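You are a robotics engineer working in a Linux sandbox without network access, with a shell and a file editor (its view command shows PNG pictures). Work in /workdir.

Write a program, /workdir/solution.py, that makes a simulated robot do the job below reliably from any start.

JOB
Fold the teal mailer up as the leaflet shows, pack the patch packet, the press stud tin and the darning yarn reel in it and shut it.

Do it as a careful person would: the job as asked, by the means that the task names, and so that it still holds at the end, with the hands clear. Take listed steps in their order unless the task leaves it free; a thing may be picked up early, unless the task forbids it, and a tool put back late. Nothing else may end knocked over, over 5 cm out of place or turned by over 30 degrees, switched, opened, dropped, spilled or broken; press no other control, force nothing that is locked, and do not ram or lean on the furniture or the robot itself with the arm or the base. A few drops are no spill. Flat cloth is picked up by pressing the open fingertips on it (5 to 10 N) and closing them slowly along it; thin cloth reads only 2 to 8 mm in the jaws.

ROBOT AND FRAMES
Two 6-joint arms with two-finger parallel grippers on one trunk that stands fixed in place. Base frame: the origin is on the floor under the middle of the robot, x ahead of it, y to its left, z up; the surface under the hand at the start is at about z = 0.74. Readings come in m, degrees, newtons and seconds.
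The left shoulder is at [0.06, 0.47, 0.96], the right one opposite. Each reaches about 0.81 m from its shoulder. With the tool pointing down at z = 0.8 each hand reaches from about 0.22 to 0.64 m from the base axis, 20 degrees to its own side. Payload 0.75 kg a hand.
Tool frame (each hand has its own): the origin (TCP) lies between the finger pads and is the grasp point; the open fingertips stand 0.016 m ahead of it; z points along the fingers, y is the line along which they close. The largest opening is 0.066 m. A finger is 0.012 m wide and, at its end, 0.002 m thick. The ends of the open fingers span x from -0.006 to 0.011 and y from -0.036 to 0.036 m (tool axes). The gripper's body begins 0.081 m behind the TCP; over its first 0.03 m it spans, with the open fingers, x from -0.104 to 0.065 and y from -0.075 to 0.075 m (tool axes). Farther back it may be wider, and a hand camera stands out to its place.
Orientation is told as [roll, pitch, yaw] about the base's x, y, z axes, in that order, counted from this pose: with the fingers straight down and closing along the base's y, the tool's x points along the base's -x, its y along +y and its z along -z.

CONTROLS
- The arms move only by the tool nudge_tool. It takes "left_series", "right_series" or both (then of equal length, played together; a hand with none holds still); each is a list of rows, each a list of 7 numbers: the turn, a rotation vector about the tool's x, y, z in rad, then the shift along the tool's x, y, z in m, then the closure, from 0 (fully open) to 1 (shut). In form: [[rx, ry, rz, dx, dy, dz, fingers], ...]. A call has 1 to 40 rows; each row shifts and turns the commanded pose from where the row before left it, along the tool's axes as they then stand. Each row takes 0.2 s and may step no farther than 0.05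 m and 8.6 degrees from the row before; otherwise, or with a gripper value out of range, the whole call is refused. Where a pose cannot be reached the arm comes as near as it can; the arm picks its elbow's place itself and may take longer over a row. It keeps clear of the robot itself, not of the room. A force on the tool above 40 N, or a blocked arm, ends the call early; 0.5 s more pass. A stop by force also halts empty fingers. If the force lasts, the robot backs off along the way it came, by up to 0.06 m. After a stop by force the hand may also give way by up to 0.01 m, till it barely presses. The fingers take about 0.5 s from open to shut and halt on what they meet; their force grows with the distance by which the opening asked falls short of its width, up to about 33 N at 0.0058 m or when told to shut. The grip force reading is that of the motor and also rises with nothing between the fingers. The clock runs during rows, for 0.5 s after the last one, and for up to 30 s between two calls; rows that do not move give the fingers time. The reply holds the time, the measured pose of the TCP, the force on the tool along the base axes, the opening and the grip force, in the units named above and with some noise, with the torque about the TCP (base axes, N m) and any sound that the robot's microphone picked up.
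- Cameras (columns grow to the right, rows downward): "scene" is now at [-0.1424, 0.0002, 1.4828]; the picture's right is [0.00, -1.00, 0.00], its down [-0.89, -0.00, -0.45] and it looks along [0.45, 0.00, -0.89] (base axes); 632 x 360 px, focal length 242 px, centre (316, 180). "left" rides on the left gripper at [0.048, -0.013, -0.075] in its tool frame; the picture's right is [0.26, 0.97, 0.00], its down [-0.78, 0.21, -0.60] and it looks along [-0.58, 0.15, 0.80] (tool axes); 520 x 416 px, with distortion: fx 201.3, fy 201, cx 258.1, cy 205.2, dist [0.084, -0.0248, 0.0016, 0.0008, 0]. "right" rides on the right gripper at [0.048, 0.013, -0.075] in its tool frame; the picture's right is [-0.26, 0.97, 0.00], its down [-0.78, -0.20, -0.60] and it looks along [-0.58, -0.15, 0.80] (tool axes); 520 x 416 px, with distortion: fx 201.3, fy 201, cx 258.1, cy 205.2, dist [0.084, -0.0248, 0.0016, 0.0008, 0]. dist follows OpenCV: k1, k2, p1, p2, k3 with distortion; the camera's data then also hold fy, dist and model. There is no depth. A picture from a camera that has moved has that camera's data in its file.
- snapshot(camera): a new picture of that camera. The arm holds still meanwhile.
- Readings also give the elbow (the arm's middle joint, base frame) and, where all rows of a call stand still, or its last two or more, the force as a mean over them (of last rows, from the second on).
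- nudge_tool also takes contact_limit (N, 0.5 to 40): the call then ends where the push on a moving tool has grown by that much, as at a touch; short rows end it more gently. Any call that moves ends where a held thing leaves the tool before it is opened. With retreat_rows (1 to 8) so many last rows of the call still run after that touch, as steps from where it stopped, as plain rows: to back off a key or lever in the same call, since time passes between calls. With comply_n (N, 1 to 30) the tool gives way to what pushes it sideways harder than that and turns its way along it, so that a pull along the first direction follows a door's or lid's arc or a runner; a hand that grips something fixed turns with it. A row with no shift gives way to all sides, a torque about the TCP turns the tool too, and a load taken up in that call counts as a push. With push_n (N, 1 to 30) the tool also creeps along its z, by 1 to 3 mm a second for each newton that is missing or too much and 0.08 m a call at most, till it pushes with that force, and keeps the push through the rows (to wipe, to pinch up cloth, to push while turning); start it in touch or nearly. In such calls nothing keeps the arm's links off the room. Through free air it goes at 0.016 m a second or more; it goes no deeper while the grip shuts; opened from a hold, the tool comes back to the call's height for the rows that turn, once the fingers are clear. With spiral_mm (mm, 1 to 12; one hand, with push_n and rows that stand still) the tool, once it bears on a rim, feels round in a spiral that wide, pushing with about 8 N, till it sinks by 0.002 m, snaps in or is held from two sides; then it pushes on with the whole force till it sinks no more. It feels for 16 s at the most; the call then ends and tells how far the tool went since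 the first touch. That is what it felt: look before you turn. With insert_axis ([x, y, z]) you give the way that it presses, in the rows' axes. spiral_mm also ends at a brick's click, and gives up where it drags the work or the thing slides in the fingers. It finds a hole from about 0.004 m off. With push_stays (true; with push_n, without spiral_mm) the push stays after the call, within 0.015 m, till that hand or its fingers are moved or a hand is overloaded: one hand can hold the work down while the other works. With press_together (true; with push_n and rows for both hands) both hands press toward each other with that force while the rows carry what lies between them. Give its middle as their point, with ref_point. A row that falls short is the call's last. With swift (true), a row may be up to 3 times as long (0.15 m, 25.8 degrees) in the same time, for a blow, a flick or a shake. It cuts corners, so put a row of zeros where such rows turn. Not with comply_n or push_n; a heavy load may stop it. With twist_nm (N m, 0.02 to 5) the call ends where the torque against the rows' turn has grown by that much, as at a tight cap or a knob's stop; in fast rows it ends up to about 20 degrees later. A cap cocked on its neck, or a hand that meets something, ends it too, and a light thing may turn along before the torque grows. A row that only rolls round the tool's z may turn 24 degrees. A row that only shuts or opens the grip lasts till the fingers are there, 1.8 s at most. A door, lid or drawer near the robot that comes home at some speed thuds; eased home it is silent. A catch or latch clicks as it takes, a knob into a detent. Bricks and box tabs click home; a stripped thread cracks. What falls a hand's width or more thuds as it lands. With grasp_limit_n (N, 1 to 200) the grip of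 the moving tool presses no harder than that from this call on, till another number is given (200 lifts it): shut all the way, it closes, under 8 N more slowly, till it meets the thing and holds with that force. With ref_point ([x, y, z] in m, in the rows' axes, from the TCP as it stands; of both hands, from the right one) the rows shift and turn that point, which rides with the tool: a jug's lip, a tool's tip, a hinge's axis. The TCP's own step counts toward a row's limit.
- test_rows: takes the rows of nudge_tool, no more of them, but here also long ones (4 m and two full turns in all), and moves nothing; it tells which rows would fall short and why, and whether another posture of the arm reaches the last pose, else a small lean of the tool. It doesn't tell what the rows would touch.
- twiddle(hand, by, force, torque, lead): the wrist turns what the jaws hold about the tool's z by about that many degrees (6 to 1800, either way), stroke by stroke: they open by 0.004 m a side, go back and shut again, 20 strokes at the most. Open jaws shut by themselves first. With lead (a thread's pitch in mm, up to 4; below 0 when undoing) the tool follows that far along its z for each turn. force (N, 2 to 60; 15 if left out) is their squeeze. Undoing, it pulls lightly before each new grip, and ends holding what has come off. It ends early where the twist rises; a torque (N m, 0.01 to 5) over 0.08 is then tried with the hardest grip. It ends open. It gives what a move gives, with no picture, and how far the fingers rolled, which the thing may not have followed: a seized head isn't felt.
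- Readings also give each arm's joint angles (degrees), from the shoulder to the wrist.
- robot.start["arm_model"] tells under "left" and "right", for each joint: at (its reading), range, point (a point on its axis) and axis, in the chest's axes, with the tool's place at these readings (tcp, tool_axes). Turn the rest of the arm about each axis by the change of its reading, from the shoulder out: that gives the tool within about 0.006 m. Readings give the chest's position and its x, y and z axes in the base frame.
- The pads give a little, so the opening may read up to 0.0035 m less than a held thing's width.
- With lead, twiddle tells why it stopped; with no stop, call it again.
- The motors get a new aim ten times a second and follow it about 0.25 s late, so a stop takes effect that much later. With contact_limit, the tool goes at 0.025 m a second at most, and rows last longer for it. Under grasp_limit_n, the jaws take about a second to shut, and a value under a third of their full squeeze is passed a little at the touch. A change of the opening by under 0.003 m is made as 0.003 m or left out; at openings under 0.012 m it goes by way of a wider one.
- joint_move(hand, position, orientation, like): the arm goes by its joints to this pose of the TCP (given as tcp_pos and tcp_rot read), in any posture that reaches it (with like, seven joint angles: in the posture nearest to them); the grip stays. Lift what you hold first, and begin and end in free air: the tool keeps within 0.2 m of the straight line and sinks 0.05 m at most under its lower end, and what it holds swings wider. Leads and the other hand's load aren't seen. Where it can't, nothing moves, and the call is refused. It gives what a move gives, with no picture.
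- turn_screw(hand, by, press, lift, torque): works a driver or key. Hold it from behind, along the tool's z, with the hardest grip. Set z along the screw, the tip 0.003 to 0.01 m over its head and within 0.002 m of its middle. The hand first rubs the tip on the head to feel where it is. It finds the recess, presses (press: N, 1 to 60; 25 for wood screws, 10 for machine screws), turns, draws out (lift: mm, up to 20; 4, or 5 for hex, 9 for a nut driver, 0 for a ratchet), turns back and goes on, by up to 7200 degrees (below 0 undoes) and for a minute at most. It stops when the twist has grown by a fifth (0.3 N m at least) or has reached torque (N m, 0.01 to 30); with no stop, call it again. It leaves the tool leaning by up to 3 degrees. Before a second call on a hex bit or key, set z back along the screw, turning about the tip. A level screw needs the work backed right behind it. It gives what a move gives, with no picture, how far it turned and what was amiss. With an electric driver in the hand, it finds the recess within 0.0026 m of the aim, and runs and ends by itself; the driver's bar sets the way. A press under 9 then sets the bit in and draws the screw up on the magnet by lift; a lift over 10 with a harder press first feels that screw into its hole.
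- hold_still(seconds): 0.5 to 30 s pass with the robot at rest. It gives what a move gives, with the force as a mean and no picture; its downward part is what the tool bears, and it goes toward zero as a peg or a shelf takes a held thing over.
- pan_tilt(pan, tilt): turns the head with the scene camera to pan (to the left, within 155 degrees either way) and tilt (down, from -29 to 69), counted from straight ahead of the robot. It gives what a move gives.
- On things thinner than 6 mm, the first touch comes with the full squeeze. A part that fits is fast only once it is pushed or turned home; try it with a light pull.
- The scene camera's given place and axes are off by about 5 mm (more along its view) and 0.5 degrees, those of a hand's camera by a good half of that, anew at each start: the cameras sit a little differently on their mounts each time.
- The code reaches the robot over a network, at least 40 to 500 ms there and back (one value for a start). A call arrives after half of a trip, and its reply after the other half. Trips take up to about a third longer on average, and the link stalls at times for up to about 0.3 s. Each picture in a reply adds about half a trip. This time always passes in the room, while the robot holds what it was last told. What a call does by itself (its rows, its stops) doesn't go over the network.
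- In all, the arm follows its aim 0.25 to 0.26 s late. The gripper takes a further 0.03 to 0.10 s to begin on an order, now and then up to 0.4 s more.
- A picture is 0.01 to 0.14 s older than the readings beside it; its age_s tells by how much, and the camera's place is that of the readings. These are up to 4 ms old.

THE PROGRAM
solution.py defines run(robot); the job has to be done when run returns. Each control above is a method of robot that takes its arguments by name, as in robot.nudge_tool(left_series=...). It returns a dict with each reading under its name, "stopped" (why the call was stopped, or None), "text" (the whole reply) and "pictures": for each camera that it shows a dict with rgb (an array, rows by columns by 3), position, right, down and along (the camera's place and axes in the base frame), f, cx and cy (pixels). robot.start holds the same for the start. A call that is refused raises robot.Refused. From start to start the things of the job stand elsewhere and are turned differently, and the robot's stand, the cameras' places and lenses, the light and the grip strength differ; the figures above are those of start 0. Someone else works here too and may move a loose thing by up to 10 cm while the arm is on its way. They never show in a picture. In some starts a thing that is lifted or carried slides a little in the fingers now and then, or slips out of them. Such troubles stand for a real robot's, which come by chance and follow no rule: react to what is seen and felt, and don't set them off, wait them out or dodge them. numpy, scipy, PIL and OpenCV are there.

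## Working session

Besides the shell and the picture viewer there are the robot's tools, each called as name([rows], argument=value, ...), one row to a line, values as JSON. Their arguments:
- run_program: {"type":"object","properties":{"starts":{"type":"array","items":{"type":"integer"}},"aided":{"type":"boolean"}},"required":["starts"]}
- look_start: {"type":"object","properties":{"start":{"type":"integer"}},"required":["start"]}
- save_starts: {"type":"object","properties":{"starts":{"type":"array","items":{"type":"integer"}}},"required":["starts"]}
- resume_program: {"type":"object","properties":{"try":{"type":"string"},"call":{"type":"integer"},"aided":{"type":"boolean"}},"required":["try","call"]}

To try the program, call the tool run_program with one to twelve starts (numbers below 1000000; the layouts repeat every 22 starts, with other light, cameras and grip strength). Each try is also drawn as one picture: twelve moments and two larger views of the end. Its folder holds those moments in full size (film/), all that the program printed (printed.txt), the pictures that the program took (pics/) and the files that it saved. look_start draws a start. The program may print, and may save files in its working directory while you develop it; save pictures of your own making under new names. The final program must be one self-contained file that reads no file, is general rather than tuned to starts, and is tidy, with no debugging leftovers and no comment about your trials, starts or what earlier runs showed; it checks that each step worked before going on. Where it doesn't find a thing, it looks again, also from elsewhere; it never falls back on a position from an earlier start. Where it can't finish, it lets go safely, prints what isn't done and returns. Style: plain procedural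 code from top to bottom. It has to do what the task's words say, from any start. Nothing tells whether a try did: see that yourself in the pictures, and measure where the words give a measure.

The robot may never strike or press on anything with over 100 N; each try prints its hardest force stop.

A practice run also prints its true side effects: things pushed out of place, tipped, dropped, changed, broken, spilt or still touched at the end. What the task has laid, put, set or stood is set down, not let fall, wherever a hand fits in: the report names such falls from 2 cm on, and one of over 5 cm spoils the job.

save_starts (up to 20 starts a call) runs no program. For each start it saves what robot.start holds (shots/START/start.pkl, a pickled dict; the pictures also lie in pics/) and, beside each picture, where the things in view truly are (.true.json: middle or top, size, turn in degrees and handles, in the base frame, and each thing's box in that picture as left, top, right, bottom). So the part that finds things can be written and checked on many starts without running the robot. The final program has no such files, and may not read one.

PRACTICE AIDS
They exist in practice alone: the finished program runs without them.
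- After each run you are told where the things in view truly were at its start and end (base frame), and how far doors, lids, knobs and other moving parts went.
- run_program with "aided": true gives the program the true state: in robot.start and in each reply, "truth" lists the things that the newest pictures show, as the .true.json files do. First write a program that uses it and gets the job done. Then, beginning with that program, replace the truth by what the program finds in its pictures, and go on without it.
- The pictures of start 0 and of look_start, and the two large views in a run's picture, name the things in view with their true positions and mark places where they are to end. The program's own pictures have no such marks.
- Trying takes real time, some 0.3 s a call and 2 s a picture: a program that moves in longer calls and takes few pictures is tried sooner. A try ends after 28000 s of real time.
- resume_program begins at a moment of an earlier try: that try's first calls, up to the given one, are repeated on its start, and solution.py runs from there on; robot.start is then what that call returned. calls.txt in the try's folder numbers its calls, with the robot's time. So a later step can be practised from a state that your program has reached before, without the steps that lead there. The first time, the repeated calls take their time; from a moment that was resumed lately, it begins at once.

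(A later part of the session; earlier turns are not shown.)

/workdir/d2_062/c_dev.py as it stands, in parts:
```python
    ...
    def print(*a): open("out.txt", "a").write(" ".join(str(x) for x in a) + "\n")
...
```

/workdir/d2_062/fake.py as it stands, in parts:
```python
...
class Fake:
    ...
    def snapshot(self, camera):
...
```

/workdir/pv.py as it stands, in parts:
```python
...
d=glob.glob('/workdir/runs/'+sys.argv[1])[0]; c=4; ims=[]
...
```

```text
truly, at the start (base frame, m): teal mailer middle [0.389, -0.011, 0.741], turned -52.0 degrees; patch packet middle [0.398, 0.347, 0.749], turned -22.0 degrees; teal mailer inside top [0.392, -0.009, 0.743], turned -52.0 degrees; press stud tin middle [0.29, -0.32, 0.75], turned -102.0 degrees; darning yarn reel middle [0.448, -0.245, 0.755], turned -93.0 degrees; teal mailer left back ear middle [0.384, 0.129, 0.741], turned to 0.0 degrees (shut 90.0, open 0.0); teal mailer left lid wing middle [0.456, 0.172, 0.741], turned to 0.0 degrees (shut 90.0, open 0.0); teal mailer left outer wall middle [0.314, 0.086, 0.741], turned to -0.0 degrees (shut 90.0, open 0.0); teal mailer back wall middle [0.454, 0.04, 0.741], turned to -0.0 degrees (shut 90.0, open 0.0); teal mailer left wall top middle [0.294, 0.111, 0.741], turned to 0.0 degrees (shut 90.0, open 0.0); teal mailer lid middle [0.519, 0.09, 0.741], turned to -0.0 degrees (shut 90.0, open 0.0); teal mailer left inner wall middle [0.275, 0.137, 0.741], turned to 0.0 degrees (shut 90.0, open 0.0); teal mailer tuck flap middle [0.58, 0.137, 0.741], turned to -0.0 degrees (shut 90.0, open 0.0); teal mailer left front ear middle [0.255, 0.029, 0.741], turned to -0.0 degrees (shut 90.0, open 0.0); teal mailer front wall middle [0.323, -0.062, 0.741], turned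 to 0.0 degrees (shut 90.0, open 0.0); teal mailer right front ear middle [0.393, -0.151, 0.741], turned to -0.0 degrees (shut 90.0, open 0.0)
truly, at the end (base frame, m): teal mailer middle [0.374, -0.002, 0.741], turned -93.0 degrees; teal mailer left wall top middle [0.378, 0.088, 0.799], turned to 93.7 degrees (shut 90.0, open 0.0); teal mailer right wall top middle [0.369, -0.092, 0.799], turned to 93.7 degrees (shut 90.0, open 0.0); teal mailer left outer wall middle [0.378, 0.092, 0.771], turned to 89.5 degrees (shut 90.0, open 0.0); teal mailer right outer wall middle [0.369, -0.095, 0.771], turned to 89.5 degrees (shut 90.0, open 0.0); teal mailer left inner wall middle [0.378, 0.085, 0.771], turned to 85.6 degrees (shut 90.0, open 0.0); teal mailer left lid wing middle [0.379, 0.078, 0.776], turned to 95.5 degrees (shut 90.0, open 0.0); teal mailer right inner wall middle [0.369, -0.088, 0.771], turned to 85.6 degrees (shut 90.0, open 0.0); teal mailer right lid wing middle [0.37, -0.082, 0.776], turned to 94.8 degrees (shut 90.0, open 0.0); teal mailer lid middle [0.374, -0.002, 0.797], turned to 91.5 degrees (shut 90.0, open 0.0); teal mailer back wall middle [0.427, -0.004, 0.771], turned to 91.1 degrees (shut 90.0, open 0.0); teal mailer tuck flap middle [0.322, 0.001, 0.769], turned to 88.1 degrees (shut 90.0, open 0.0); teal mailer front wall middle [0.319, 0.001, 0.77], turned to 89.4 degrees (shut 90.0, open 0.0); mailer leaflet middle [0.774, 0.063, 0.873], turned -91.0 degrees
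truly, parts that move: teal mailer left back ear turns from 90 (shut) to 0 (open) degrees: 0 at the start, -29.6 to 160.8 on the way, 89.5 at the end; teal mailer left lid wing turns from 90 (shut) to 0 (open) degrees: 0 at the start, 0 to 164.5 on the way, 95.5 at the end; teal mailer left outer wall turns from 90 (shut) to 0 (open) degrees: -0 at the start, -1.2 to 90.2 on the way, 89.5 at the end; teal mailer back wall turns from 90 (shut) to 0 (open) degrees: -0 at the start, -0.4 to 148.6 on the way, 91.1 at the end; teal mailer left wall top turns from 90 (shut) to 0 (open) degrees: 0 at the start, 0 to 98.9 on the way, 93.7 at the end; teal mailer lid turns from 90 (shut) to 0 (open) degrees: -0 at the start, -2.4 to 91.5 on the way, 91.5 at the end; teal mailer left inner wall turns from 90 (shut) to 0 (open) degrees: 0 at the start, 0 to 109.5 on the way, 85.6 at the end; teal mailer tuck flap turns from 90 (shut) to 0 (open) degrees: -0 at the start, -0.1 to 118.7 on the way, 88.1 at the end
Trouble: the left front ear does not stay folded
The mailer is folded, packed and shut.

start 53: the program ran to its end; ended at 656 s after 342 calls; force stops 0; side effects: none; picture: runs/062_start53/film.png
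truly, at the start (base frame, m): teal mailer middle [0.392, -0.013, 0.741], turned -88.0 degrees; patch packet middle [0.471, 0.255, 0.749], turned 14.0 degrees; teal mailer inside top [0.396, -0.013, 0.743], turned -88.0 degrees; press stud tin middle [0.294, -0.229, 0.75], turned -127.0 degrees; darning yarn reel middle [0.562, -0.241, 0.755], turned -114.0 degrees; teal mailer left wall top middle [0.387, 0.141, 0.741], turned to 0.0 degrees (shut 90.0, open 0.0); teal mailer left outer wall middle [0.388, 0.109, 0.741], turned to -0.0 degrees (shut 90.0, open 0.0); teal mailer left inner wall middle [0.386, 0.173, 0.741], turned to 0.0 degrees (shut 90.0, open 0.0); teal mailer left back ear middle [0.47, 0.103, 0.741], turned to 0.0 degrees (shut 90.0, open 0.0); teal mailer left front ear middle [0.307, 0.098, 0.741], turned to -0.0 degrees (shut 90.0, open 0.0); teal mailer left lid wing middle [0.554, 0.095, 0.741], turned to 0.0 degrees (shut 90.0, open 0.0); teal mailer back wall middle [0.475, -0.011, 0.741], turned to -0.0 degrees (shut 90.0, open 0.0); teal mailer front wall middle [0.309, -0.016, 0.741], turned to 0.0 degrees (shut 90.0, open 0.0); teal mailer lid middle [0.556, -0.008, 0.741], turned to -0.0 degrees (shut 90.0, open 0.0); teal mailer right front ear middle [0.314, -0.129, 0.741], turned to -0.0 degrees (shut 90.0, open 0.0); teal mailer right wall top middle [0.397, -0.168, 0.741], turned to 0.0 degrees (shut 90.0, open 0.0)
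truly, at the end (base frame, m): teal mailer middle [0.373, 0.0, 0.741], turned -93.0 degrees; teal mailer left wall top middle [0.378, 0.09, 0.799], turned to 94.4 degrees (shut 90.0, open 0.0); teal mailer right wall top middle [0.368, -0.09, 0.799], turned to 94.0 degrees (shut 90.0, open 0.0); teal mailer left outer wall middle [0.378, 0.093, 0.771], turned to 89.5 degrees (shut 90.0, open 0.0); teal mailer left inner wall middle [0.378, 0.086, 0.77], turned to 84.9 degrees (shut 90.0, open 0.0); teal mailer left lid wing middle [0.378, 0.081, 0.776], turned to 91.7 degrees (shut 90.0, open 0.0); teal mailer right outer wall middle [0.367, -0.094, 0.771], turned to 89.5 degrees (shut 90.0, open 0.0); teal mailer right inner wall middle [0.368, -0.086, 0.771], turned to 85.3 degrees (shut 90.0, open 0.0); teal mailer right lid wing middle [0.369, -0.08, 0.776], turned to 95.1 degrees (shut 90.0, open 0.0); teal mailer lid middle [0.373, 0.0, 0.797], turned to 91.5 degrees (shut 90.0, open 0.0); teal mailer back wall middle [0.426, -0.003, 0.771], turned to 91.1 degrees (shut 90.0, open 0.0); teal mailer tuck flap middle [0.322, 0.003, 0.769], turned to 88.1 degrees (shut 90.0, open 0.0); teal mailer front wall middle [0.319, 0.003, 0.77], turned to 89.3 degrees (shut 90.0, open 0.0); mailer leaflet middle [0.782, -0.112, 0.873], turned -91.0 degrees
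truly, parts that move: teal mailer left wall top turns from 90 (shut) to 0 (open) degrees: 0 at the start, 0 to 98.9 on the way, 94.4 at the end; teal mailer left outer wall turns from 90 (shut) to 0 (open) degrees: -0 at the start, -1.1 to 90.2 on the way, 89.5 at the end; teal mailer left inner wall turns from 90 (shut) to 0 (open) degrees: 0 at the start, 0 to 109.8 on the way, 84.9 at the end; teal mailer left back ear turns from 90 (shut) to 0 (open) degrees: 0 at the start, -27.8 to 162 on the way, 89.5 at the end; teal mailer left front ear turns from 90 (shut) to 0 (open) degrees: -0 at the start, -0 to 161.8 on the way, 89.5 at the end; teal mailer left lid wing turns from 90 (shut) to 0 (open) degrees: 0 at the start, 0 to 160.1 on the way, 91.7 at the end; teal mailer back wall turns from 90 (shut) to 0 (open) degrees: -0 at the start, -0.7 to 147.8 on the way, 91.1 at the end; teal mailer front wall turns from 90 (shut) to 0 (open) degrees: 0 at the start, -3.7 to 90.8 on the way, 89.3 at the end
The mailer is folded, packed and shut.

start 54: the program ran to its end; ended at 607 s after 333 calls; force stops 0; side effects: none; picture: runs/062_start54/film.png
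truly, at the start (base frame, m): teal mailer middle [0.366, -0.017, 0.741], turned -94.0 degrees; patch packet middle [0.496, 0.297, 0.749], turned -14.0 degrees; teal mailer inside top [0.37, -0.017, 0.743], turned -94.0 degrees; press stud tin middle [0.38, -0.352, 0.75], turned -83.0 degrees; darning yarn reel middle [0.514, -0.235, 0.755], turned -62.0 degrees; teal mailer left outer wall middle [0.376, 0.105, 0.741], turned to -0.0 degrees (shut 90.0, open 0.0); teal mailer left front ear middle [0.294, 0.102, 0.741], turned to -0.0 degrees (shut 90.0, open 0.0); teal mailer left wall top middle [0.378, 0.137, 0.741], turned to 0.0 degrees (shut 90.0, open 0.0); teal mailer front wall middle [0.284, -0.011, 0.741], turned to 0.0 degrees (shut 90.0, open 0.0); teal mailer left back ear middle [0.457, 0.09, 0.741], turned to 0.0 degrees (shut 90.0, open 0.0); teal mailer left inner wall middle [0.381, 0.169, 0.741], turned to 0.0 degrees (shut 90.0, open 0.0); teal mailer back wall middle [0.449, -0.024, 0.741], turned to -0.0 degrees (shut 90.0, open 0.0); teal mailer right wall top middle [0.354, -0.172, 0.741], turned to 0.0 degrees (shut 90.0, open 0.0); teal mailer right outer wall middle [0.357, -0.139, 0.741], turned to -0.0 degrees (shut 90.0, open 0.0); teal mailer right front ear middle [0.276, -0.124, 0.741], turned to -0.0 degrees (shut 90.0, open 0.0); teal mailer right inner wall middle [0.352, -0.203, 0.741], turned to 0.0 degrees (shut 90.0, open 0.0)
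truly, at the end (base frame, m): teal mailer middle [0.375, 0.005, 0.741], turned -92.0 degrees; teal mailer left wall top middle [0.378, 0.095, 0.8], turned to 88.7 degrees (shut 90.0, open 0.0); teal mailer left outer wall middle [0.379, 0.098, 0.771], turned to 89.5 degrees (shut 90.0, open 0.0); teal mailer right wall top middle [0.371, -0.085, 0.8], turned to 89.8 degrees (shut 90.0, open 0.0); teal mailer left inner wall middle [0.378, 0.091, 0.771], turned to 90.6 degrees (shut 90.0, open 0.0); teal mailer left lid wing middle [0.379, 0.085, 0.776], turned to 94.4 degrees (shut 90.0, open 0.0); teal mailer right outer wall middle [0.37, -0.088, 0.771], turned to 89.5 degrees (shut 90.0, open 0.0); teal mailer right inner wall middle [0.371, -0.081, 0.771], turned to 89.5 degrees (shut 90.0, open 0.0); teal mailer right lid wing middle [0.372, -0.076, 0.776], turned to 93.7 degrees (shut 90.0, open 0.0); teal mailer lid middle [0.375, 0.005, 0.797], turned to 91.5 degrees (shut 90.0, open 0.0); teal mailer back wall middle [0.428, 0.003, 0.771], turned to 91.1 degrees (shut 90.0, open 0.0); teal mailer tuck flap middle [0.323, 0.007, 0.769], turned to 88.1 degrees (shut 90.0, open 0.0); teal mailer front wall middle [0.32, 0.007, 0.77], turned to 89.3 degrees (shut 90.0, open 0.0); mailer leaflet middle [0.803, -0.091, 0.873], turned -87.0 degrees
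truly, parts that move: teal mailer left outer wall turns from 90 (shut) to 0 (open) degrees: -0 at the start, -1.3 to 90.2 on the way, 89.5 at the end; teal mailer left front ear turns from 90 (shut) to 0 (open) degrees: -0 at the start, -0 to 161.1 on the way, 89.5 at the end; teal mailer left wall top turns from 90 (shut) to 0 (open) degrees: 0 at the start, 0 to 98.9 on the way, 88.7 at the end; teal mailer front wall turns from 90 (shut) to 0 (open) degrees: 0 at the start, -3.5 to 90.4 on the way, 89.3 at the end; teal mailer left back ear turns from 90 (shut) to 0 (open) degrees: 0 at the start, -31 to 161.5 on the way, 89.5 at the end; teal mailer left inner wall turns from 90 (shut) to 0 (open) degrees: 0 at the start, 0 to 110 on the way, 90.6 at the end; teal mailer back wall turns from 90 (shut) to 0 (open) degrees: -0 at the start, -0.5 to 143.8 on the way, 91.1 at the end; teal mailer right wall top turns from 90 (shut) to 0 (open) degrees: 0 at the start, 0 to 98.9 on the way, 89.8 at the end
The mailer is folded, packed and shut.

start 55: the program ran to its end; ended at 624 s after 325 calls; force stops 0; side effects: none; picture: runs/062_start55/film.png
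truly, at the start (base frame, m): teal mailer middle [0.352, -0.044, 0.741], turned -81.0 degrees; patch packet middle [0.424, 0.344, 0.749], turned 31.0 degrees; teal mailer inside top [0.356, -0.043, 0.743], turned -81.0 degrees; press stud tin middle [0.365, -0.337, 0.75], turned -115.0 degrees; darning yarn reel middle [0.434, -0.323, 0.755], turned -104.0 degrees; teal mailer left wall top middle [0.328, 0.109, 0.741], turned to 0.0 degrees (shut 90.0, open 0.0); teal mailer left outer wall middle [0.333, 0.077, 0.741], turned to -0.0 degrees (shut 90.0, open 0.0); teal mailer left inner wall middle [0.324, 0.141, 0.741], turned to 0.0 degrees (shut 90.0, open 0.0); teal mailer left back ear middle [0.415, 0.081, 0.741], turned to 0.0 degrees (shut 90.0, open 0.0); teal mailer left front ear middle [0.254, 0.056, 0.741], turned to -0.0 degrees (shut 90.0, open 0.0); teal mailer right inner wall middle [0.38, -0.228, 0.741], turned to 0.0 degrees (shut 90.0, open 0.0); teal mailer right wall top middle [0.375, -0.197, 0.741], turned to 0.0 degrees (shut 90.0, open 0.0); teal mailer right outer wall middle [0.37, -0.165, 0.741], turned to -0.0 degrees (shut 90.0, open 0.0); teal mailer right front ear middle [0.288, -0.168, 0.741], turned to -0.0 degrees (shut 90.0, open 0.0); teal mailer left lid wing middle [0.499, 0.083, 0.741], turned to 0.0 degrees (shut 90.0, open 0.0); teal mailer back wall middle [0.434, -0.031, 0.741], turned to -0.0 degrees (shut 90.0, open 0.0)
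truly, at the end (base frame, m): teal mailer middle [0.37, 0.004, 0.741], turned -93.0 degrees; teal mailer left wall top middle [0.376, 0.094, 0.799], turned to 93.2 degrees (shut 90.0, open 0.0); teal mailer right wall top middle [0.365, -0.086, 0.8], turned to 87.8 degrees (shut 90.0, open 0.0); teal mailer left outer wall middle [0.376, 0.097, 0.771], turned to 89.5 degrees (shut 90.0, open 0.0); teal mailer right outer wall middle [0.365, -0.089, 0.771], turned to 89.5 degrees (shut 90.0, open 0.0); teal mailer left inner wall middle [0.375, 0.09, 0.771], turned to 86.1 degrees (shut 90.0, open 0.0); teal mailer left lid wing middle [0.376, 0.084, 0.776], turned to 94.8 degrees (shut 90.0, open 0.0); teal mailer right inner wall middle [0.365, -0.082, 0.771], turned to 91.4 degrees (shut 90.0, open 0.0); teal mailer right lid wing middle [0.366, -0.076, 0.776], turned to 94.5 degrees (shut 90.0, open 0.0); teal mailer lid middle [0.371, 0.004, 0.797], turned to 91.4 degrees (shut 90.0, open 0.0); teal mailer back wall middle [0.424, 0.001, 0.771], turned to 91.1 degrees (shut 90.0, open 0.0); teal mailer tuck flap middle [0.319, 0.007, 0.769], turned to 88.1 degrees (shut 90.0, open 0.0); teal mailer front wall middle [0.316, 0.007, 0.77], turned to 89.3 degrees (shut 90.0, open 0.0); mailer leaflet middle [0.748, 0.124, 0.873], turned -75.0 degrees
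truly, parts that move: teal mailer left wall top turns from 90 (shut) to 0 (open) degrees: 0 at the start, 0 to 98.7 on the way, 93.2 at the end; teal mailer left outer wall turns from 90 (shut) to 0 (open) degrees: -0 at the start, -1.3 to 90.3 on the way, 89.5 at the end; teal mailer left inner wall turns from 90 (shut) to 0 (open) degrees: 0 at the start, 0 to 107.8 on the way, 86.1 at the end; teal mailer left back ear turns from 90 (shut) to 0 (open) degrees: 0 at the start, -27.8 to 165.5 on the way, 89.5 at the end; teal mailer left front ear turns from 90 (shut) to 0 (open) degrees: -0 at the start, -0 to 164.9 on the way, 89.5 at the end; teal mailer right inner wall turns from 90 (shut) to 0 (open) degrees: 0 at the start, 0 to 109.1 on the way, 91.4 at the end; teal mailer right wall top turns from 90 (shut) to 0 (open) degrees: 0 at the start, 0 to 98.3 on the way, 87.8 at the end; teal mailer right outer wall turns from 90 (shut) to 0 (open) degrees: -0 at the start, -1.3 to 90.2 on the way, 89.5 at the end
The mailer is folded, packed and shut.
```

```bash
cd /workdir; cat pv.py; ls runs/062_start47 | head; ls runs/062_start47/pics | wc -l; grep -n -i -e stop -e "left the" runs/062_start47/calls.txt | head; sed -n 1,5p runs/062_start47/calls.txt | cut -c1-200; cat runs/062_start47/printed.txt
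```

```text
# python3 pv.py RUN picno... [c=] -> v/a.png (scene pictures are cropped to the work area and enlarged)
import sys,glob,cv2,numpy as np
d=glob.glob('/workdir/runs/'+sys.argv[1])[0]; c=4; ims=[]
for a in sys.argv[2:]:
    if a.startswith('c='): c=int(a[2:]); continue
    f=glob.glob(d+'/pics/%03d_*.png'%int(a))[0]; im=cv2.imread(f)
    im=cv2.resize(im[110:270,216:416],(400,320),interpolation=cv2.INTER_CUBIC) if 'scene' in f else cv2.resize(im[::-1,::-1],(400,320))
    cv2.putText(im,f.split('/')[-1][:-4],(4,16),0,0.55,(0,255,255),1); ims.append(im)
while len(ims)%c: ims.append(0*ims[0])
cv2.imwrite('/workdir/v/a.png',np.vstack([np.hstack(ims[i:i+c]) for i in range(0,len(ims),c)]))
calls.txt
film
film.png
pics
printed.txt
solution.py
302
1 0.8 s joint_move
2 1.6 s joint_move
3 4.2 s nudge_tool
4 5.5 s pan_tilt
5 5.6 s snapshot
Trouble: a move was cut short
The mailer is folded, packed and shut.
```

View /workdir/runs/062_start47/film.png

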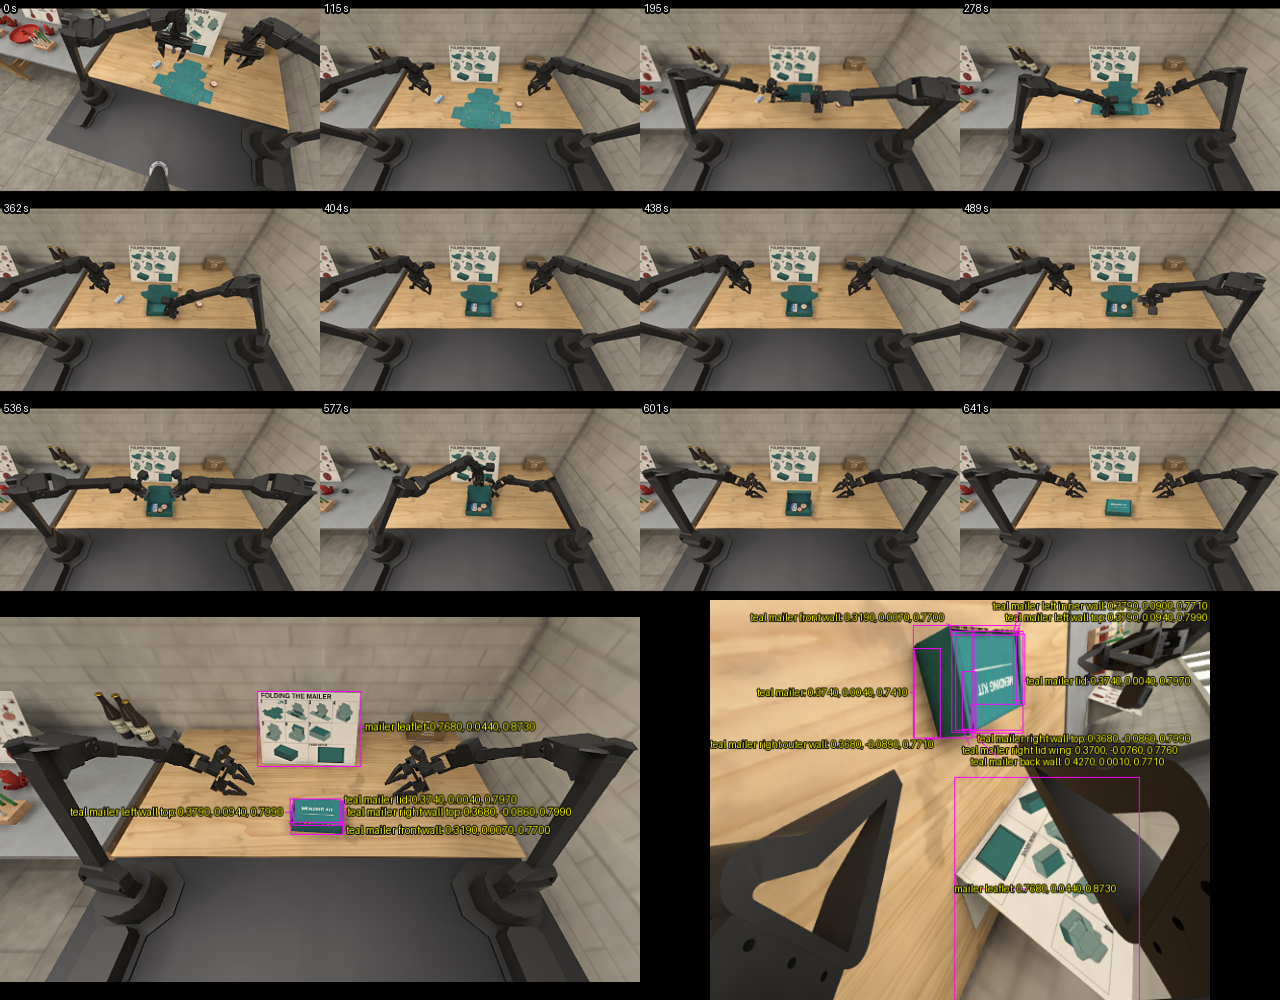

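```bash
cd /workdir && for n in 47 49 52; do echo == $n; grep -n joint_move runs/062_start$n/calls.txt | tr '\n' ';'; echo; done; awk '$1>=300 && $1<=345' runs/062_start47/calls.txt | tr '\n' ';'; ls runs/062_start47/pics | grep png | tail -32 | tr '\n' ' '
python3 - <<'E'
import glob,cv2,numpy as np
ims=[]
for n in range(44,56):
    fs=sorted(glob.glob('/workdir/runs/062_start%d/pics/*scene.png'%n))
    for f in (fs[-2],fs[-1]):
        im=cv2.imread(f); im=cv2.resize(im[150:250,256:376],(240,200),interpolation=cv2.INTER_CUBIC); cv2.putText(im,str(n),(4,16),0,0.55,(0,255,255),1); ims.append(im)
cv2.imwrite('/workdir/v/b.png',np.vstack([np.hstack(ims[i:i+6]) for i in range(0,24,6)]))
E
```

```text
== 47
1:1 0.8 s joint_move;2:2 1.6 s joint_move;270:270 449.2 s joint_move;271:271 450.0 s joint_move;276:276 456.6 s joint_move;
== 49
1:1 0.8 s joint_move;2:2 1.6 s joint_move;143:143 224.8 s joint_move;
== 52
1:1 0.8 s joint_move;2:2 1.8 s joint_move;143:143 242.9 s joint_move;
300 508.1 s snapshot;301 508.2 s snapshot;302 509.9 s nudge_tool;303 511.9 s nudge_tool;304 512.0 s snapshot;305 512.1 s snapshot;306 512.3 s snapshot;307 515.1 s nudge_tool;308 518.2 s hold_still;309 520.6 s nudge_tool;310 523.8 s hold_still;311 526.2 s nudge_tool;312 529.3 s hold_still;313 531.8 s nudge_tool;314 534.6 s nudge_tool;315 534.7 s snapshot;316 534.9 s snapshot;317 535.1 s snapshot;318 535.6 s snapshot;319 543.9 s nudge_tool;320 548.0 s hold_still;321 551.0 s nudge_tool;322 551.1 s snapshot;323 551.3 s snapshot;324 551.5 s snapshot;325 556.8 s nudge_tool;326 556.9 s snapshot;327 557.1 s snapshot;328 557.2 s snapshot;329 561.7 s snapshot;330 567.5 s nudge_tool;331 571.9 s nudge_tool;332 572.0 s snapshot;333 572.1 s snapshot;334 573.7 s nudge_tool;335 574.7 s nudge_tool;336 576.5 s nudge_tool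;337 576.6 s snapshot;338 576.8 s snapshot;339 581.3 s nudge_tool;340 584.9 s hold_still;341 586.9 s nudge_tool;342 589.1 s nudge_tool;343 593.1 s nudge_tool;344 596.4 s nudge_tool;345 596.5 s snapshot;314_scene.png 315_right.png 320_scene.png 321_scene.png 323_scene.png 324_left.png 325_right.png 328_scene.png 329_left.png 330_right.png 339_scene.png 340_left.png 341_right.png 342_scene.png 346_scene.png 347_left.png 348_right.png 350_scene.png 351_left.png 352_right.png 353_scene.png 356_scene.png 357_left.png 361_scene.png 362_left.png 369_scene.png 370_left.png 371_right.png 372_scene.png 388_scene.png 389_left.png 390_right.png 
```

View /workdir/v/b.png

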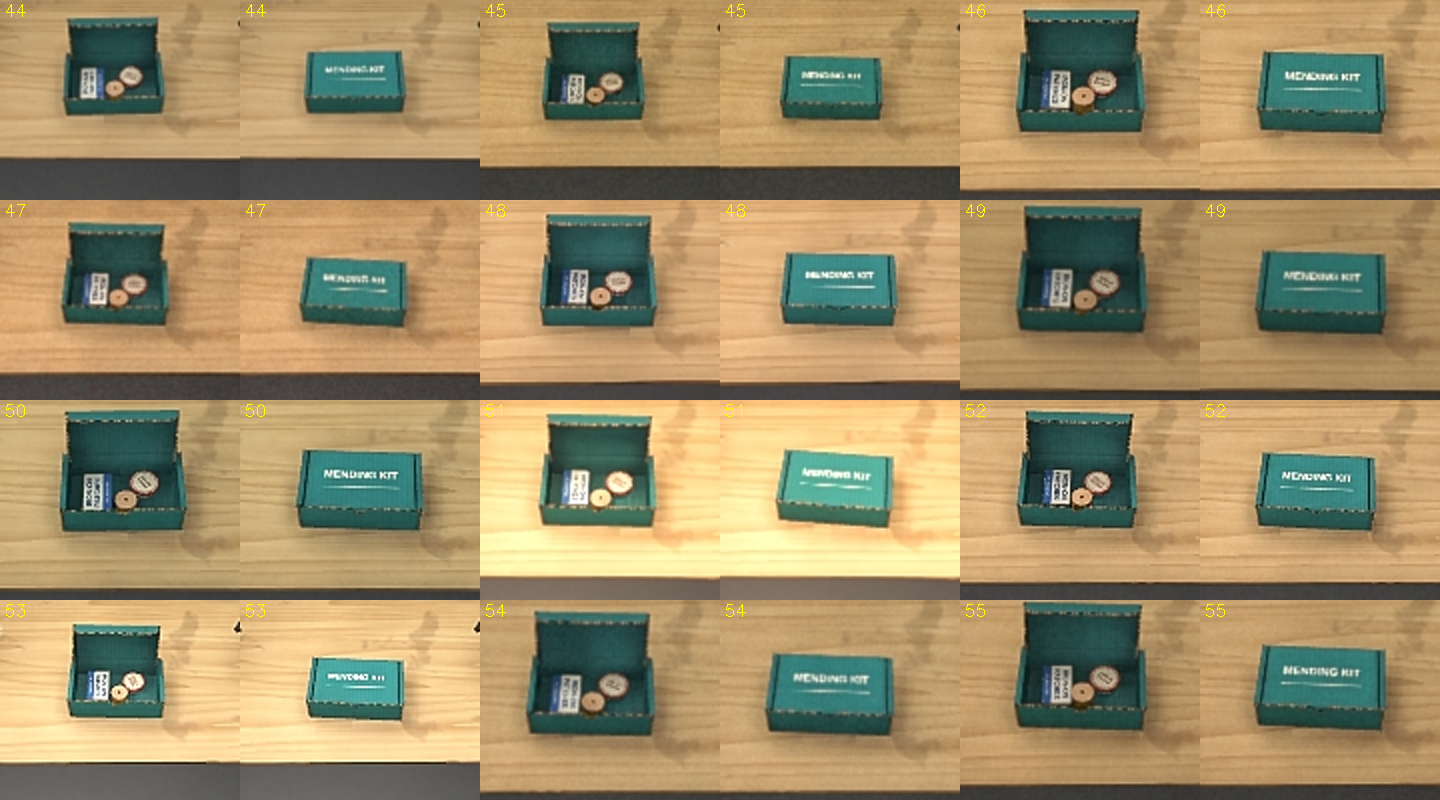

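```bash
cd /workdir && awk '$1>=255 && $1<=295' runs/062_start47/calls.txt | tr '\n' ';'; echo; ls runs/062_start47/pics | grep png | awk -F_ '$1>=268 && $1<=316' | tr '\n' ' '; echo; for n in 49 52; do awk '$1>=128 && $1<=150' runs/062_start$n/calls.txt | tr '\n' ';'; echo;  ls runs/062_start$n/pics | grep png | awk -F_ '$1>=128 && $1<=175' | tr '\n' ' '; echo; done; cat runs/062_start47/pics/314_scene.json | head -c 600
```

```text
255 414.3 s nudge_tool;256 421.1 s nudge_tool;257 421.2 s snapshot;258 421.4 s snapshot;259 425.6 s nudge_tool;260 428.0 s nudge_tool;261 428.8 s nudge_tool;262 436.9 s nudge_tool;263 437.0 s snapshot;264 437.4 s snapshot;265 437.9 s snapshot;266 438.5 s snapshot;267 445.9 s nudge_tool;268 446.0 s snapshot;269 448.4 s nudge_tool;270 449.2 s joint_move;271 450.0 s joint_move;272 451.8 s nudge_tool;273 452.6 s nudge_tool;274 453.8 s nudge_tool;275 455.8 s nudge_tool;276 456.6 s joint_move;277 458.6 s nudge_tool;278 459.4 s nudge_tool;279 460.7 s nudge_tool;280 467.0 s nudge_tool;281 467.1 s snapshot;282 467.6 s snapshot;283 468.3 s snapshot;284 475.8 s nudge_tool;285 475.9 s snapshot;286 477.9 s nudge_tool;287 478.9 s nudge_tool;288 483.5 s nudge_tool;289 488.7 s nudge_tool;290 488.8 s snapshot;291 489.0 s snapshot;292 493.4 s nudge_tool;293 495.6 s nudge_tool;294 496.4 s nudge_tool;295 504.4 s nudge_tool;
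270_scene.png 271_scene.png 272_scene.png 273_scene.png 275_right.png 280_scene.png 281_right.png 286_scene.png 287_scene.png 288_scene.png 289_scene.png 291_right.png 305_scene.png 306_scene.png 307_scene.png 309_right.png 314_scene.png 315_right.png 
128 203.0 s nudge_tool;129 206.2 s hold_still;130 206.3 s snapshot;131 208.9 s nudge_tool;132 209.1 s snapshot;133 209.2 s snapshot;134 210.5 s nudge_tool;135 210.6 s snapshot;136 212.9 s nudge_tool;137 217.6 s nudge_tool;138 220.7 s hold_still;139 220.9 s snapshot;140 223.4 s nudge_tool;141 223.5 s snapshot;142 223.7 s snapshot;143 224.8 s joint_move;144 226.4 s nudge_tool;145 227.2 s nudge_tool;146 228.7 s nudge_tool;147 233.0 s nudge_tool;148 233.1 s snapshot;149 233.3 s snapshot;150 233.5 s snapshot;
138_scene.png 139_left.png 140_right.png 143_scene.png 144_left.png 147_scene.png 151_scene.png 153_scene.png 154_left.png 156_scene.png 160_scene.png 162_scene.png 163_left.png 169_scene.png 170_left.png 171_right.png 173_scene.png 
128 220.7 s hold_still;129 220.9 s snapshot;130 223.6 s nudge_tool;131 223.8 s snapshot;132 224.2 s snapshot;133 225.7 s nudge_tool;134 226.8 s nudge_tool;135 227.0 s snapshot;136 229.5 s nudge_tool;137 234.8 s nudge_tool;138 238.2 s hold_still;139 238.5 s snapshot;140 241.2 s nudge_tool;141 241.4 s snapshot;142 241.7 s snapshot;143 242.9 s joint_move;144 244.6 s nudge_tool;145 245.6 s nudge_tool;146 246.9 s nudge_tool;147 251.2 s nudge_tool;148 251.5 s snapshot;149 251.8 s snapshot;150 252.2 s snapshot;
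137_scene.png 138_left.png 139_right.png 142_scene.png 143_left.png 145_scene.png 149_scene.png 151_scene.png 152_left.png 155_scene.png 159_scene.png 161_scene.png 162_left.png 168_scene.png 169_left.png 170_right.png 172_scene.png 
{"position": [-0.1298, -0.0, 1.4966], "right": [-0.0009, -1.0, 0.0], "down": [-0.7886, 0.0007, -0.6149], "along": [0.6149, -0.0006, -0.7886], "f": 235.7, "cx": 316.0, "cy": 180.0, "age_s": 0.088}
```

```bash
cd /workdir && python3 pv.py 062_start47 273 281 286 289 291 305 309 315 && cp v/a.png v/c.png && python3 pv.py 062_start49 151 153 154 160 162 163 169 170 && cp v/a.png v/d.png && python3 pv.py 062_start52 149 151 152 159 161 162 168 169 && python3 -c "
import cv2,numpy as np
cv2.imwrite('v/a.png',np.vstack([cv2.imread('v/d.png'),cv2.imread('v/a.png')]))"
```

```text
(no output)
```

View /workdir/v/c.png

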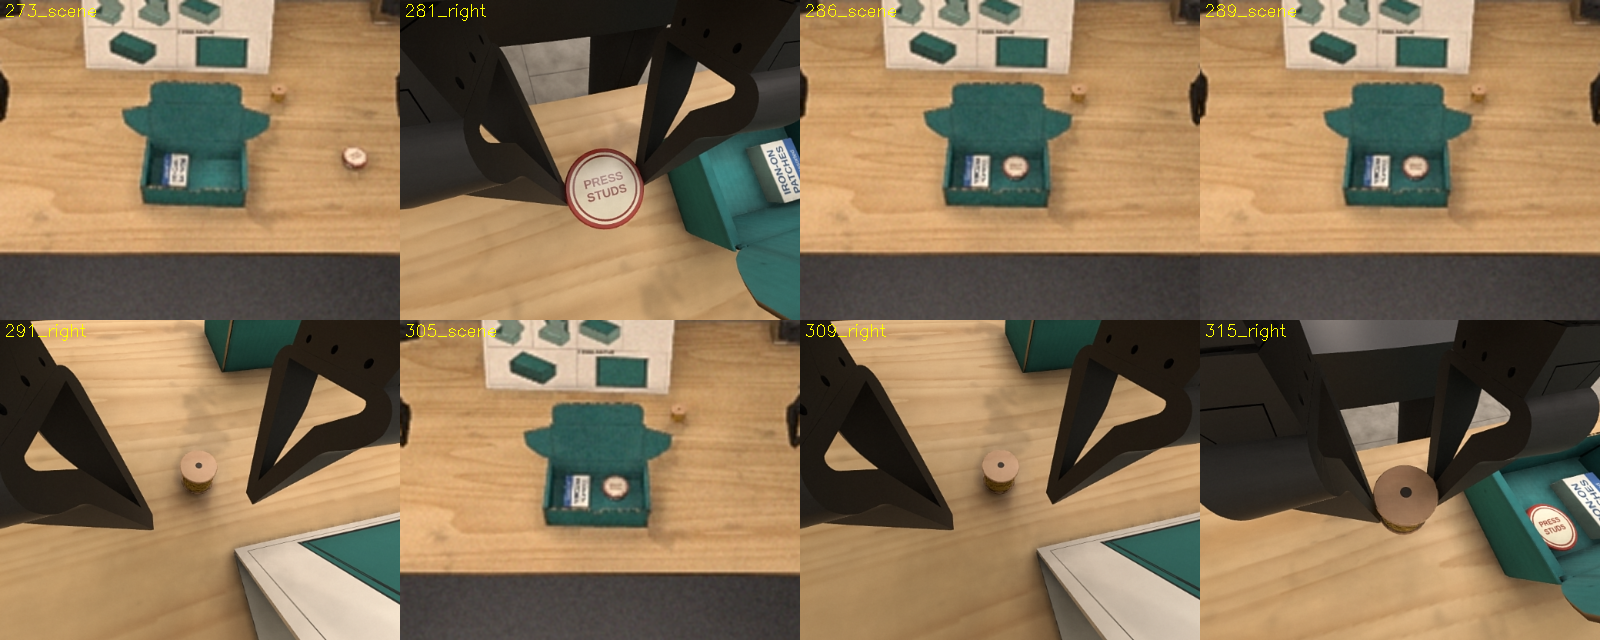

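View /workdir/v/a.png

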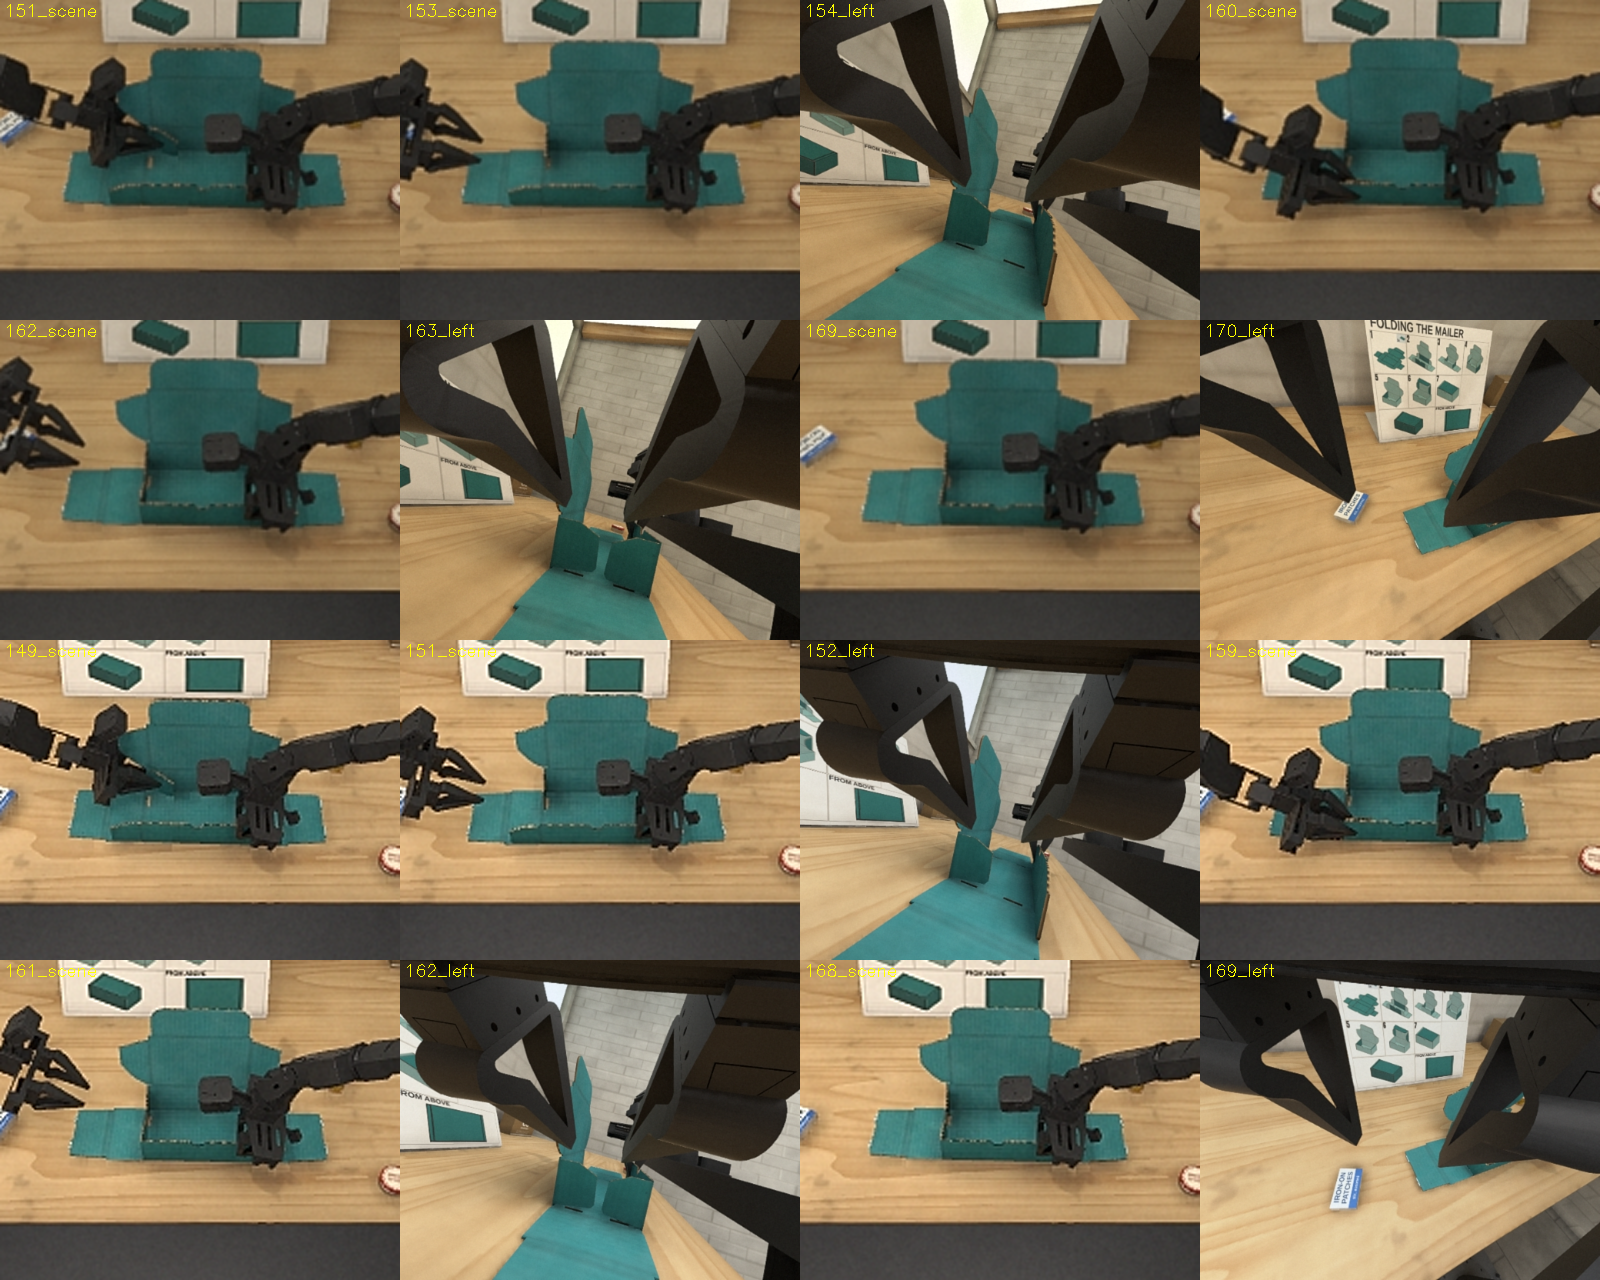

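```bash
cd /workdir && cat probe.py; cat > solution.py <<'E'
def run(robot):
    print(robot.start["text"])
    print("stopped", robot.start["stopped"])
    for c in ("scene", "right", "left"):
        r = robot.snapshot(camera=c)
    for t in r.get("truth", []):
        if "mailer " not in t["name"] or "leaflet" in t["name"]: print(t["name"], t["centre"], t.get("size"), t.get("yaw"))
E
```

```text
def run(robot):
    r = robot.snapshot(camera="scene"); robot.snapshot(camera="left"); robot.snapshot(camera="right")
    for t in r.get("truth", []):
        if t["name"] in ("teal mailer", "teal mailer lid", "teal mailer tuck flap", "teal mailer back wall"):
            print(t["name"], [round(1000 * v, 1) for v in t["centre"]], t.get("yaw"), t.get("now"))
    for k in ("t", "left_tcp_pos", "left_tcp_rot", "left_finger_gap", "left_ft_force", "right_tcp_pos", "right_ft_force"): print(k, robot.start[k])
    print(robot.start["text"][:300] if "stopped" in robot.start["text"] else "")
```

resume_program(try="062_start47", call=269, aided=true)

```text
start 47: the program ran to its end; ended at 449 s after 3 calls; force stops 1, the hardest at 40 N; side effects: none; picture: runs/063_start47/film.png
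truly, at the start (base frame, m): teal mailer middle [0.329, -0.014, 0.741], turned -96.0 degrees; patch packet middle [0.472, 0.223, 0.749], turned -27.0 degrees; teal mailer inside top [0.333, -0.014, 0.743], turned -96.0 degrees; press stud tin middle [0.417, -0.222, 0.75], turned -58.0 degrees; darning yarn reel middle [0.59, -0.176, 0.755], turned -101.0 degrees; teal mailer right inner wall middle [0.309, -0.199, 0.741], turned to 0.0 degrees (shut 90.0, open 0.0); teal mailer right wall top middle [0.312, -0.168, 0.741], turned to 0.0 degrees (shut 90.0, open 0.0); teal mailer right outer wall middle [0.316, -0.135, 0.741], turned to -0.0 degrees (shut 90.0, open 0.0); teal mailer right back ear middle [0.398, -0.136, 0.741], turned to 0.0 degrees (shut 90.0, open 0.0); teal mailer right lid wing middle [0.482, -0.134, 0.741], turned to 0.0 degrees (shut 90.0, open 0.0); teal mailer left front ear middle [0.261, 0.108, 0.741], turned to -0.0 degrees (shut 90.0, open 0.0); teal mailer right front ear middle [0.236, -0.117, 0.741], turned to -0.0 degrees (shut 90.0, open 0.0); teal mailer left outer wall middle [0.343, 0.108, 0.741], turned to -0.0 degrees (shut 90.0, open 0.0); teal mailer left wall top middle [0.346, 0.14, 0.741], turned to 0.0 degrees (shut 90.0, open 0.0); teal mailer front wall middle [0.247, -0.004, 0.741], turned to -0.0 degrees (shut 90.0, open 0.0); teal mailer left inner wall middle [0.35, 0.172, 0.741], turned to 0.0 degrees (shut 90.0, open 0.0)
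truly, at the end (base frame, m): teal mailer middle [0.369, 0.0, 0.741], turned -91.0 degrees; patch packet middle [0.382, 0.038, 0.752], turned 179.0 degrees; teal mailer inside top [0.373, -0.001, 0.743], turned -91.0 degrees; press stud tin middle [0.391, -0.035, 0.753], turned 90.0 degrees; darning yarn reel middle [0.59, -0.176, 0.755], turned -101.0 degrees; teal mailer right lid wing middle [0.42, -0.105, 0.853], turned to 1.3 degrees (shut 90.0, open 0.0); teal mailer right back ear middle [0.398, -0.091, 0.769], turned to 89.5 degrees (shut 90.0, open 0.0); teal mailer right outer wall middle [0.368, -0.094, 0.771], turned to 89.5 degrees (shut 90.0, open 0.0); teal mailer right inner wall middle [0.368, -0.087, 0.771], turned to 87.3 degrees (shut 90.0, open 0.0); teal mailer right wall top middle [0.368, -0.091, 0.799], turned to 92.0 degrees (shut 90.0, open 0.0); teal mailer back wall middle [0.423, -0.001, 0.771], turned to 89.5 degrees (shut 90.0, open 0.0); teal mailer lid middle [0.423, -0.001, 0.852], turned to 1.8 degrees (shut 90.0, open 0.0); teal mailer left lid wing middle [0.424, 0.102, 0.853], turned to 0.3 degrees (shut 90.0, open 0.0); teal mailer tuck flap middle [0.421, -0.001, 0.93], turned to 0.0 degrees (shut 90.0, open 0.0); teal mailer left wall top middle [0.371, 0.09, 0.799], turned to 93.7 degrees (shut 90.0, open 0.0); mailer leaflet middle [0.768, 0.044, 0.873], turned -92.0 degrees
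truly, parts that move: teal mailer right inner wall turns from 90 (shut) to 0 (open) degrees: 0 at the start, 0 to 108.3 on the way, 87.3 at the end; teal mailer right wall top turns from 90 (shut) to 0 (open) degrees: 0 at the start, 0 to 98.2 on the way, 92 at the end; teal mailer right outer wall turns from 90 (shut) to 0 (open) degrees: -0 at the start, -1.1 to 90.1 on the way, 89.5 at the end; teal mailer right back ear turns from 90 (shut) to 0 (open) degrees: 0 at the start, -12.8 to 163.6 on the way, 89.5 at the end; teal mailer right lid wing turns from 90 (shut) to 0 (open) degrees: 0 at the start, 0 to 1.3 on the way, 1.3 at the end; teal mailer left front ear turns from 90 (shut) to 0 (open) degrees: -0 at the start, -0 to 159.4 on the way, 89.5 at the end; teal mailer right front ear turns from 90 (shut) to 0 (open) degrees: -0 at the start, -0.9 to 164.3 on the way, 89.5 at the end; teal mailer left outer wall turns from 90 (shut) to 0 (open) degrees: -0 at the start, -1.3 to 90.2 on the way, 89.5 at the end
t: 448.4
left_tcp_pos: [0.3344, 0.2961, 1.0039]
left_tcp_rot: [-8.6, -7.2, -34.8]
left_ft_force: [2.5, -1.0, 2.4]
left_moment: [0.07, 0.3, -0.04]
left_finger_gap: 0.0502
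left_grip_force: 0.1
left_joint angles: [26.5, -9.3, 0.0, 112.0, 10.1, 71.7, -11.7]
left_elbow: [0.069, 0.4647, 1.2659]
right_tcp_pos: [0.5728, -0.184, 0.767]
right_tcp_rot: [2.0, 6.9, -177.8]
right_ft_force: [-12.7, -7.2, -2.4]
right_moment: [-0.01, -0.1, -0.01]
right_finger_gap: 0.066
right_grip_force: 0.0
right_joint angles: [30.9, 58.4, 0.0, 51.3, -5.6, 65.2, -149.1]
right_elbow: [0.306, -0.3232, 1.066]
right joints allow a turn about the tool's z of: [320.0, -20.0]
chest position: [0.0001, -0.0002, 0.9601]
chest axes: [[1.0, 0.0, 0.0], [0.0, 1.0, 0.0], [0.0, 0.0, 1.0]]
head pan, tilt: [-0.1, 52.1]
stops so far: 1, the hardest at 40 N
stopped in row 6 (right hand): the force on the tool passed its limit at 40 N (the readings are from after the stop); the commanded pose is now the measured one
stopped stopped in row 6 (right hand): the force on the tool passed its limit at 40 N (the readings are from after the stop); the commanded pose is now the measured one
teal mailer [0.369, 0.0, 0.741] [0.186, 0.108, 0.003] -91.0
patch packet [0.382, 0.038, 0.752] [0.07, 0.044, 0.018] 179.0
press stud tin [0.391, -0.035, 0.753] [0.048, 0.048, 0.02] 90.0
darning yarn reel [0.59, -0.176, 0.755] [0.034, 0.034, 0.03] -101.0
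mailer leaflet [0.768, 0.044, 0.873] [0.42, 0.193, 0.265] -92.0
```

```bash
cd /workdir && cp final_062.py solution.py && ls runs | tail -3
```

```text
062_start54
062_start55
063_start47
```

```bash
cd /workdir && cmp final_062.py solution.py && echo same
```

```text
same
```

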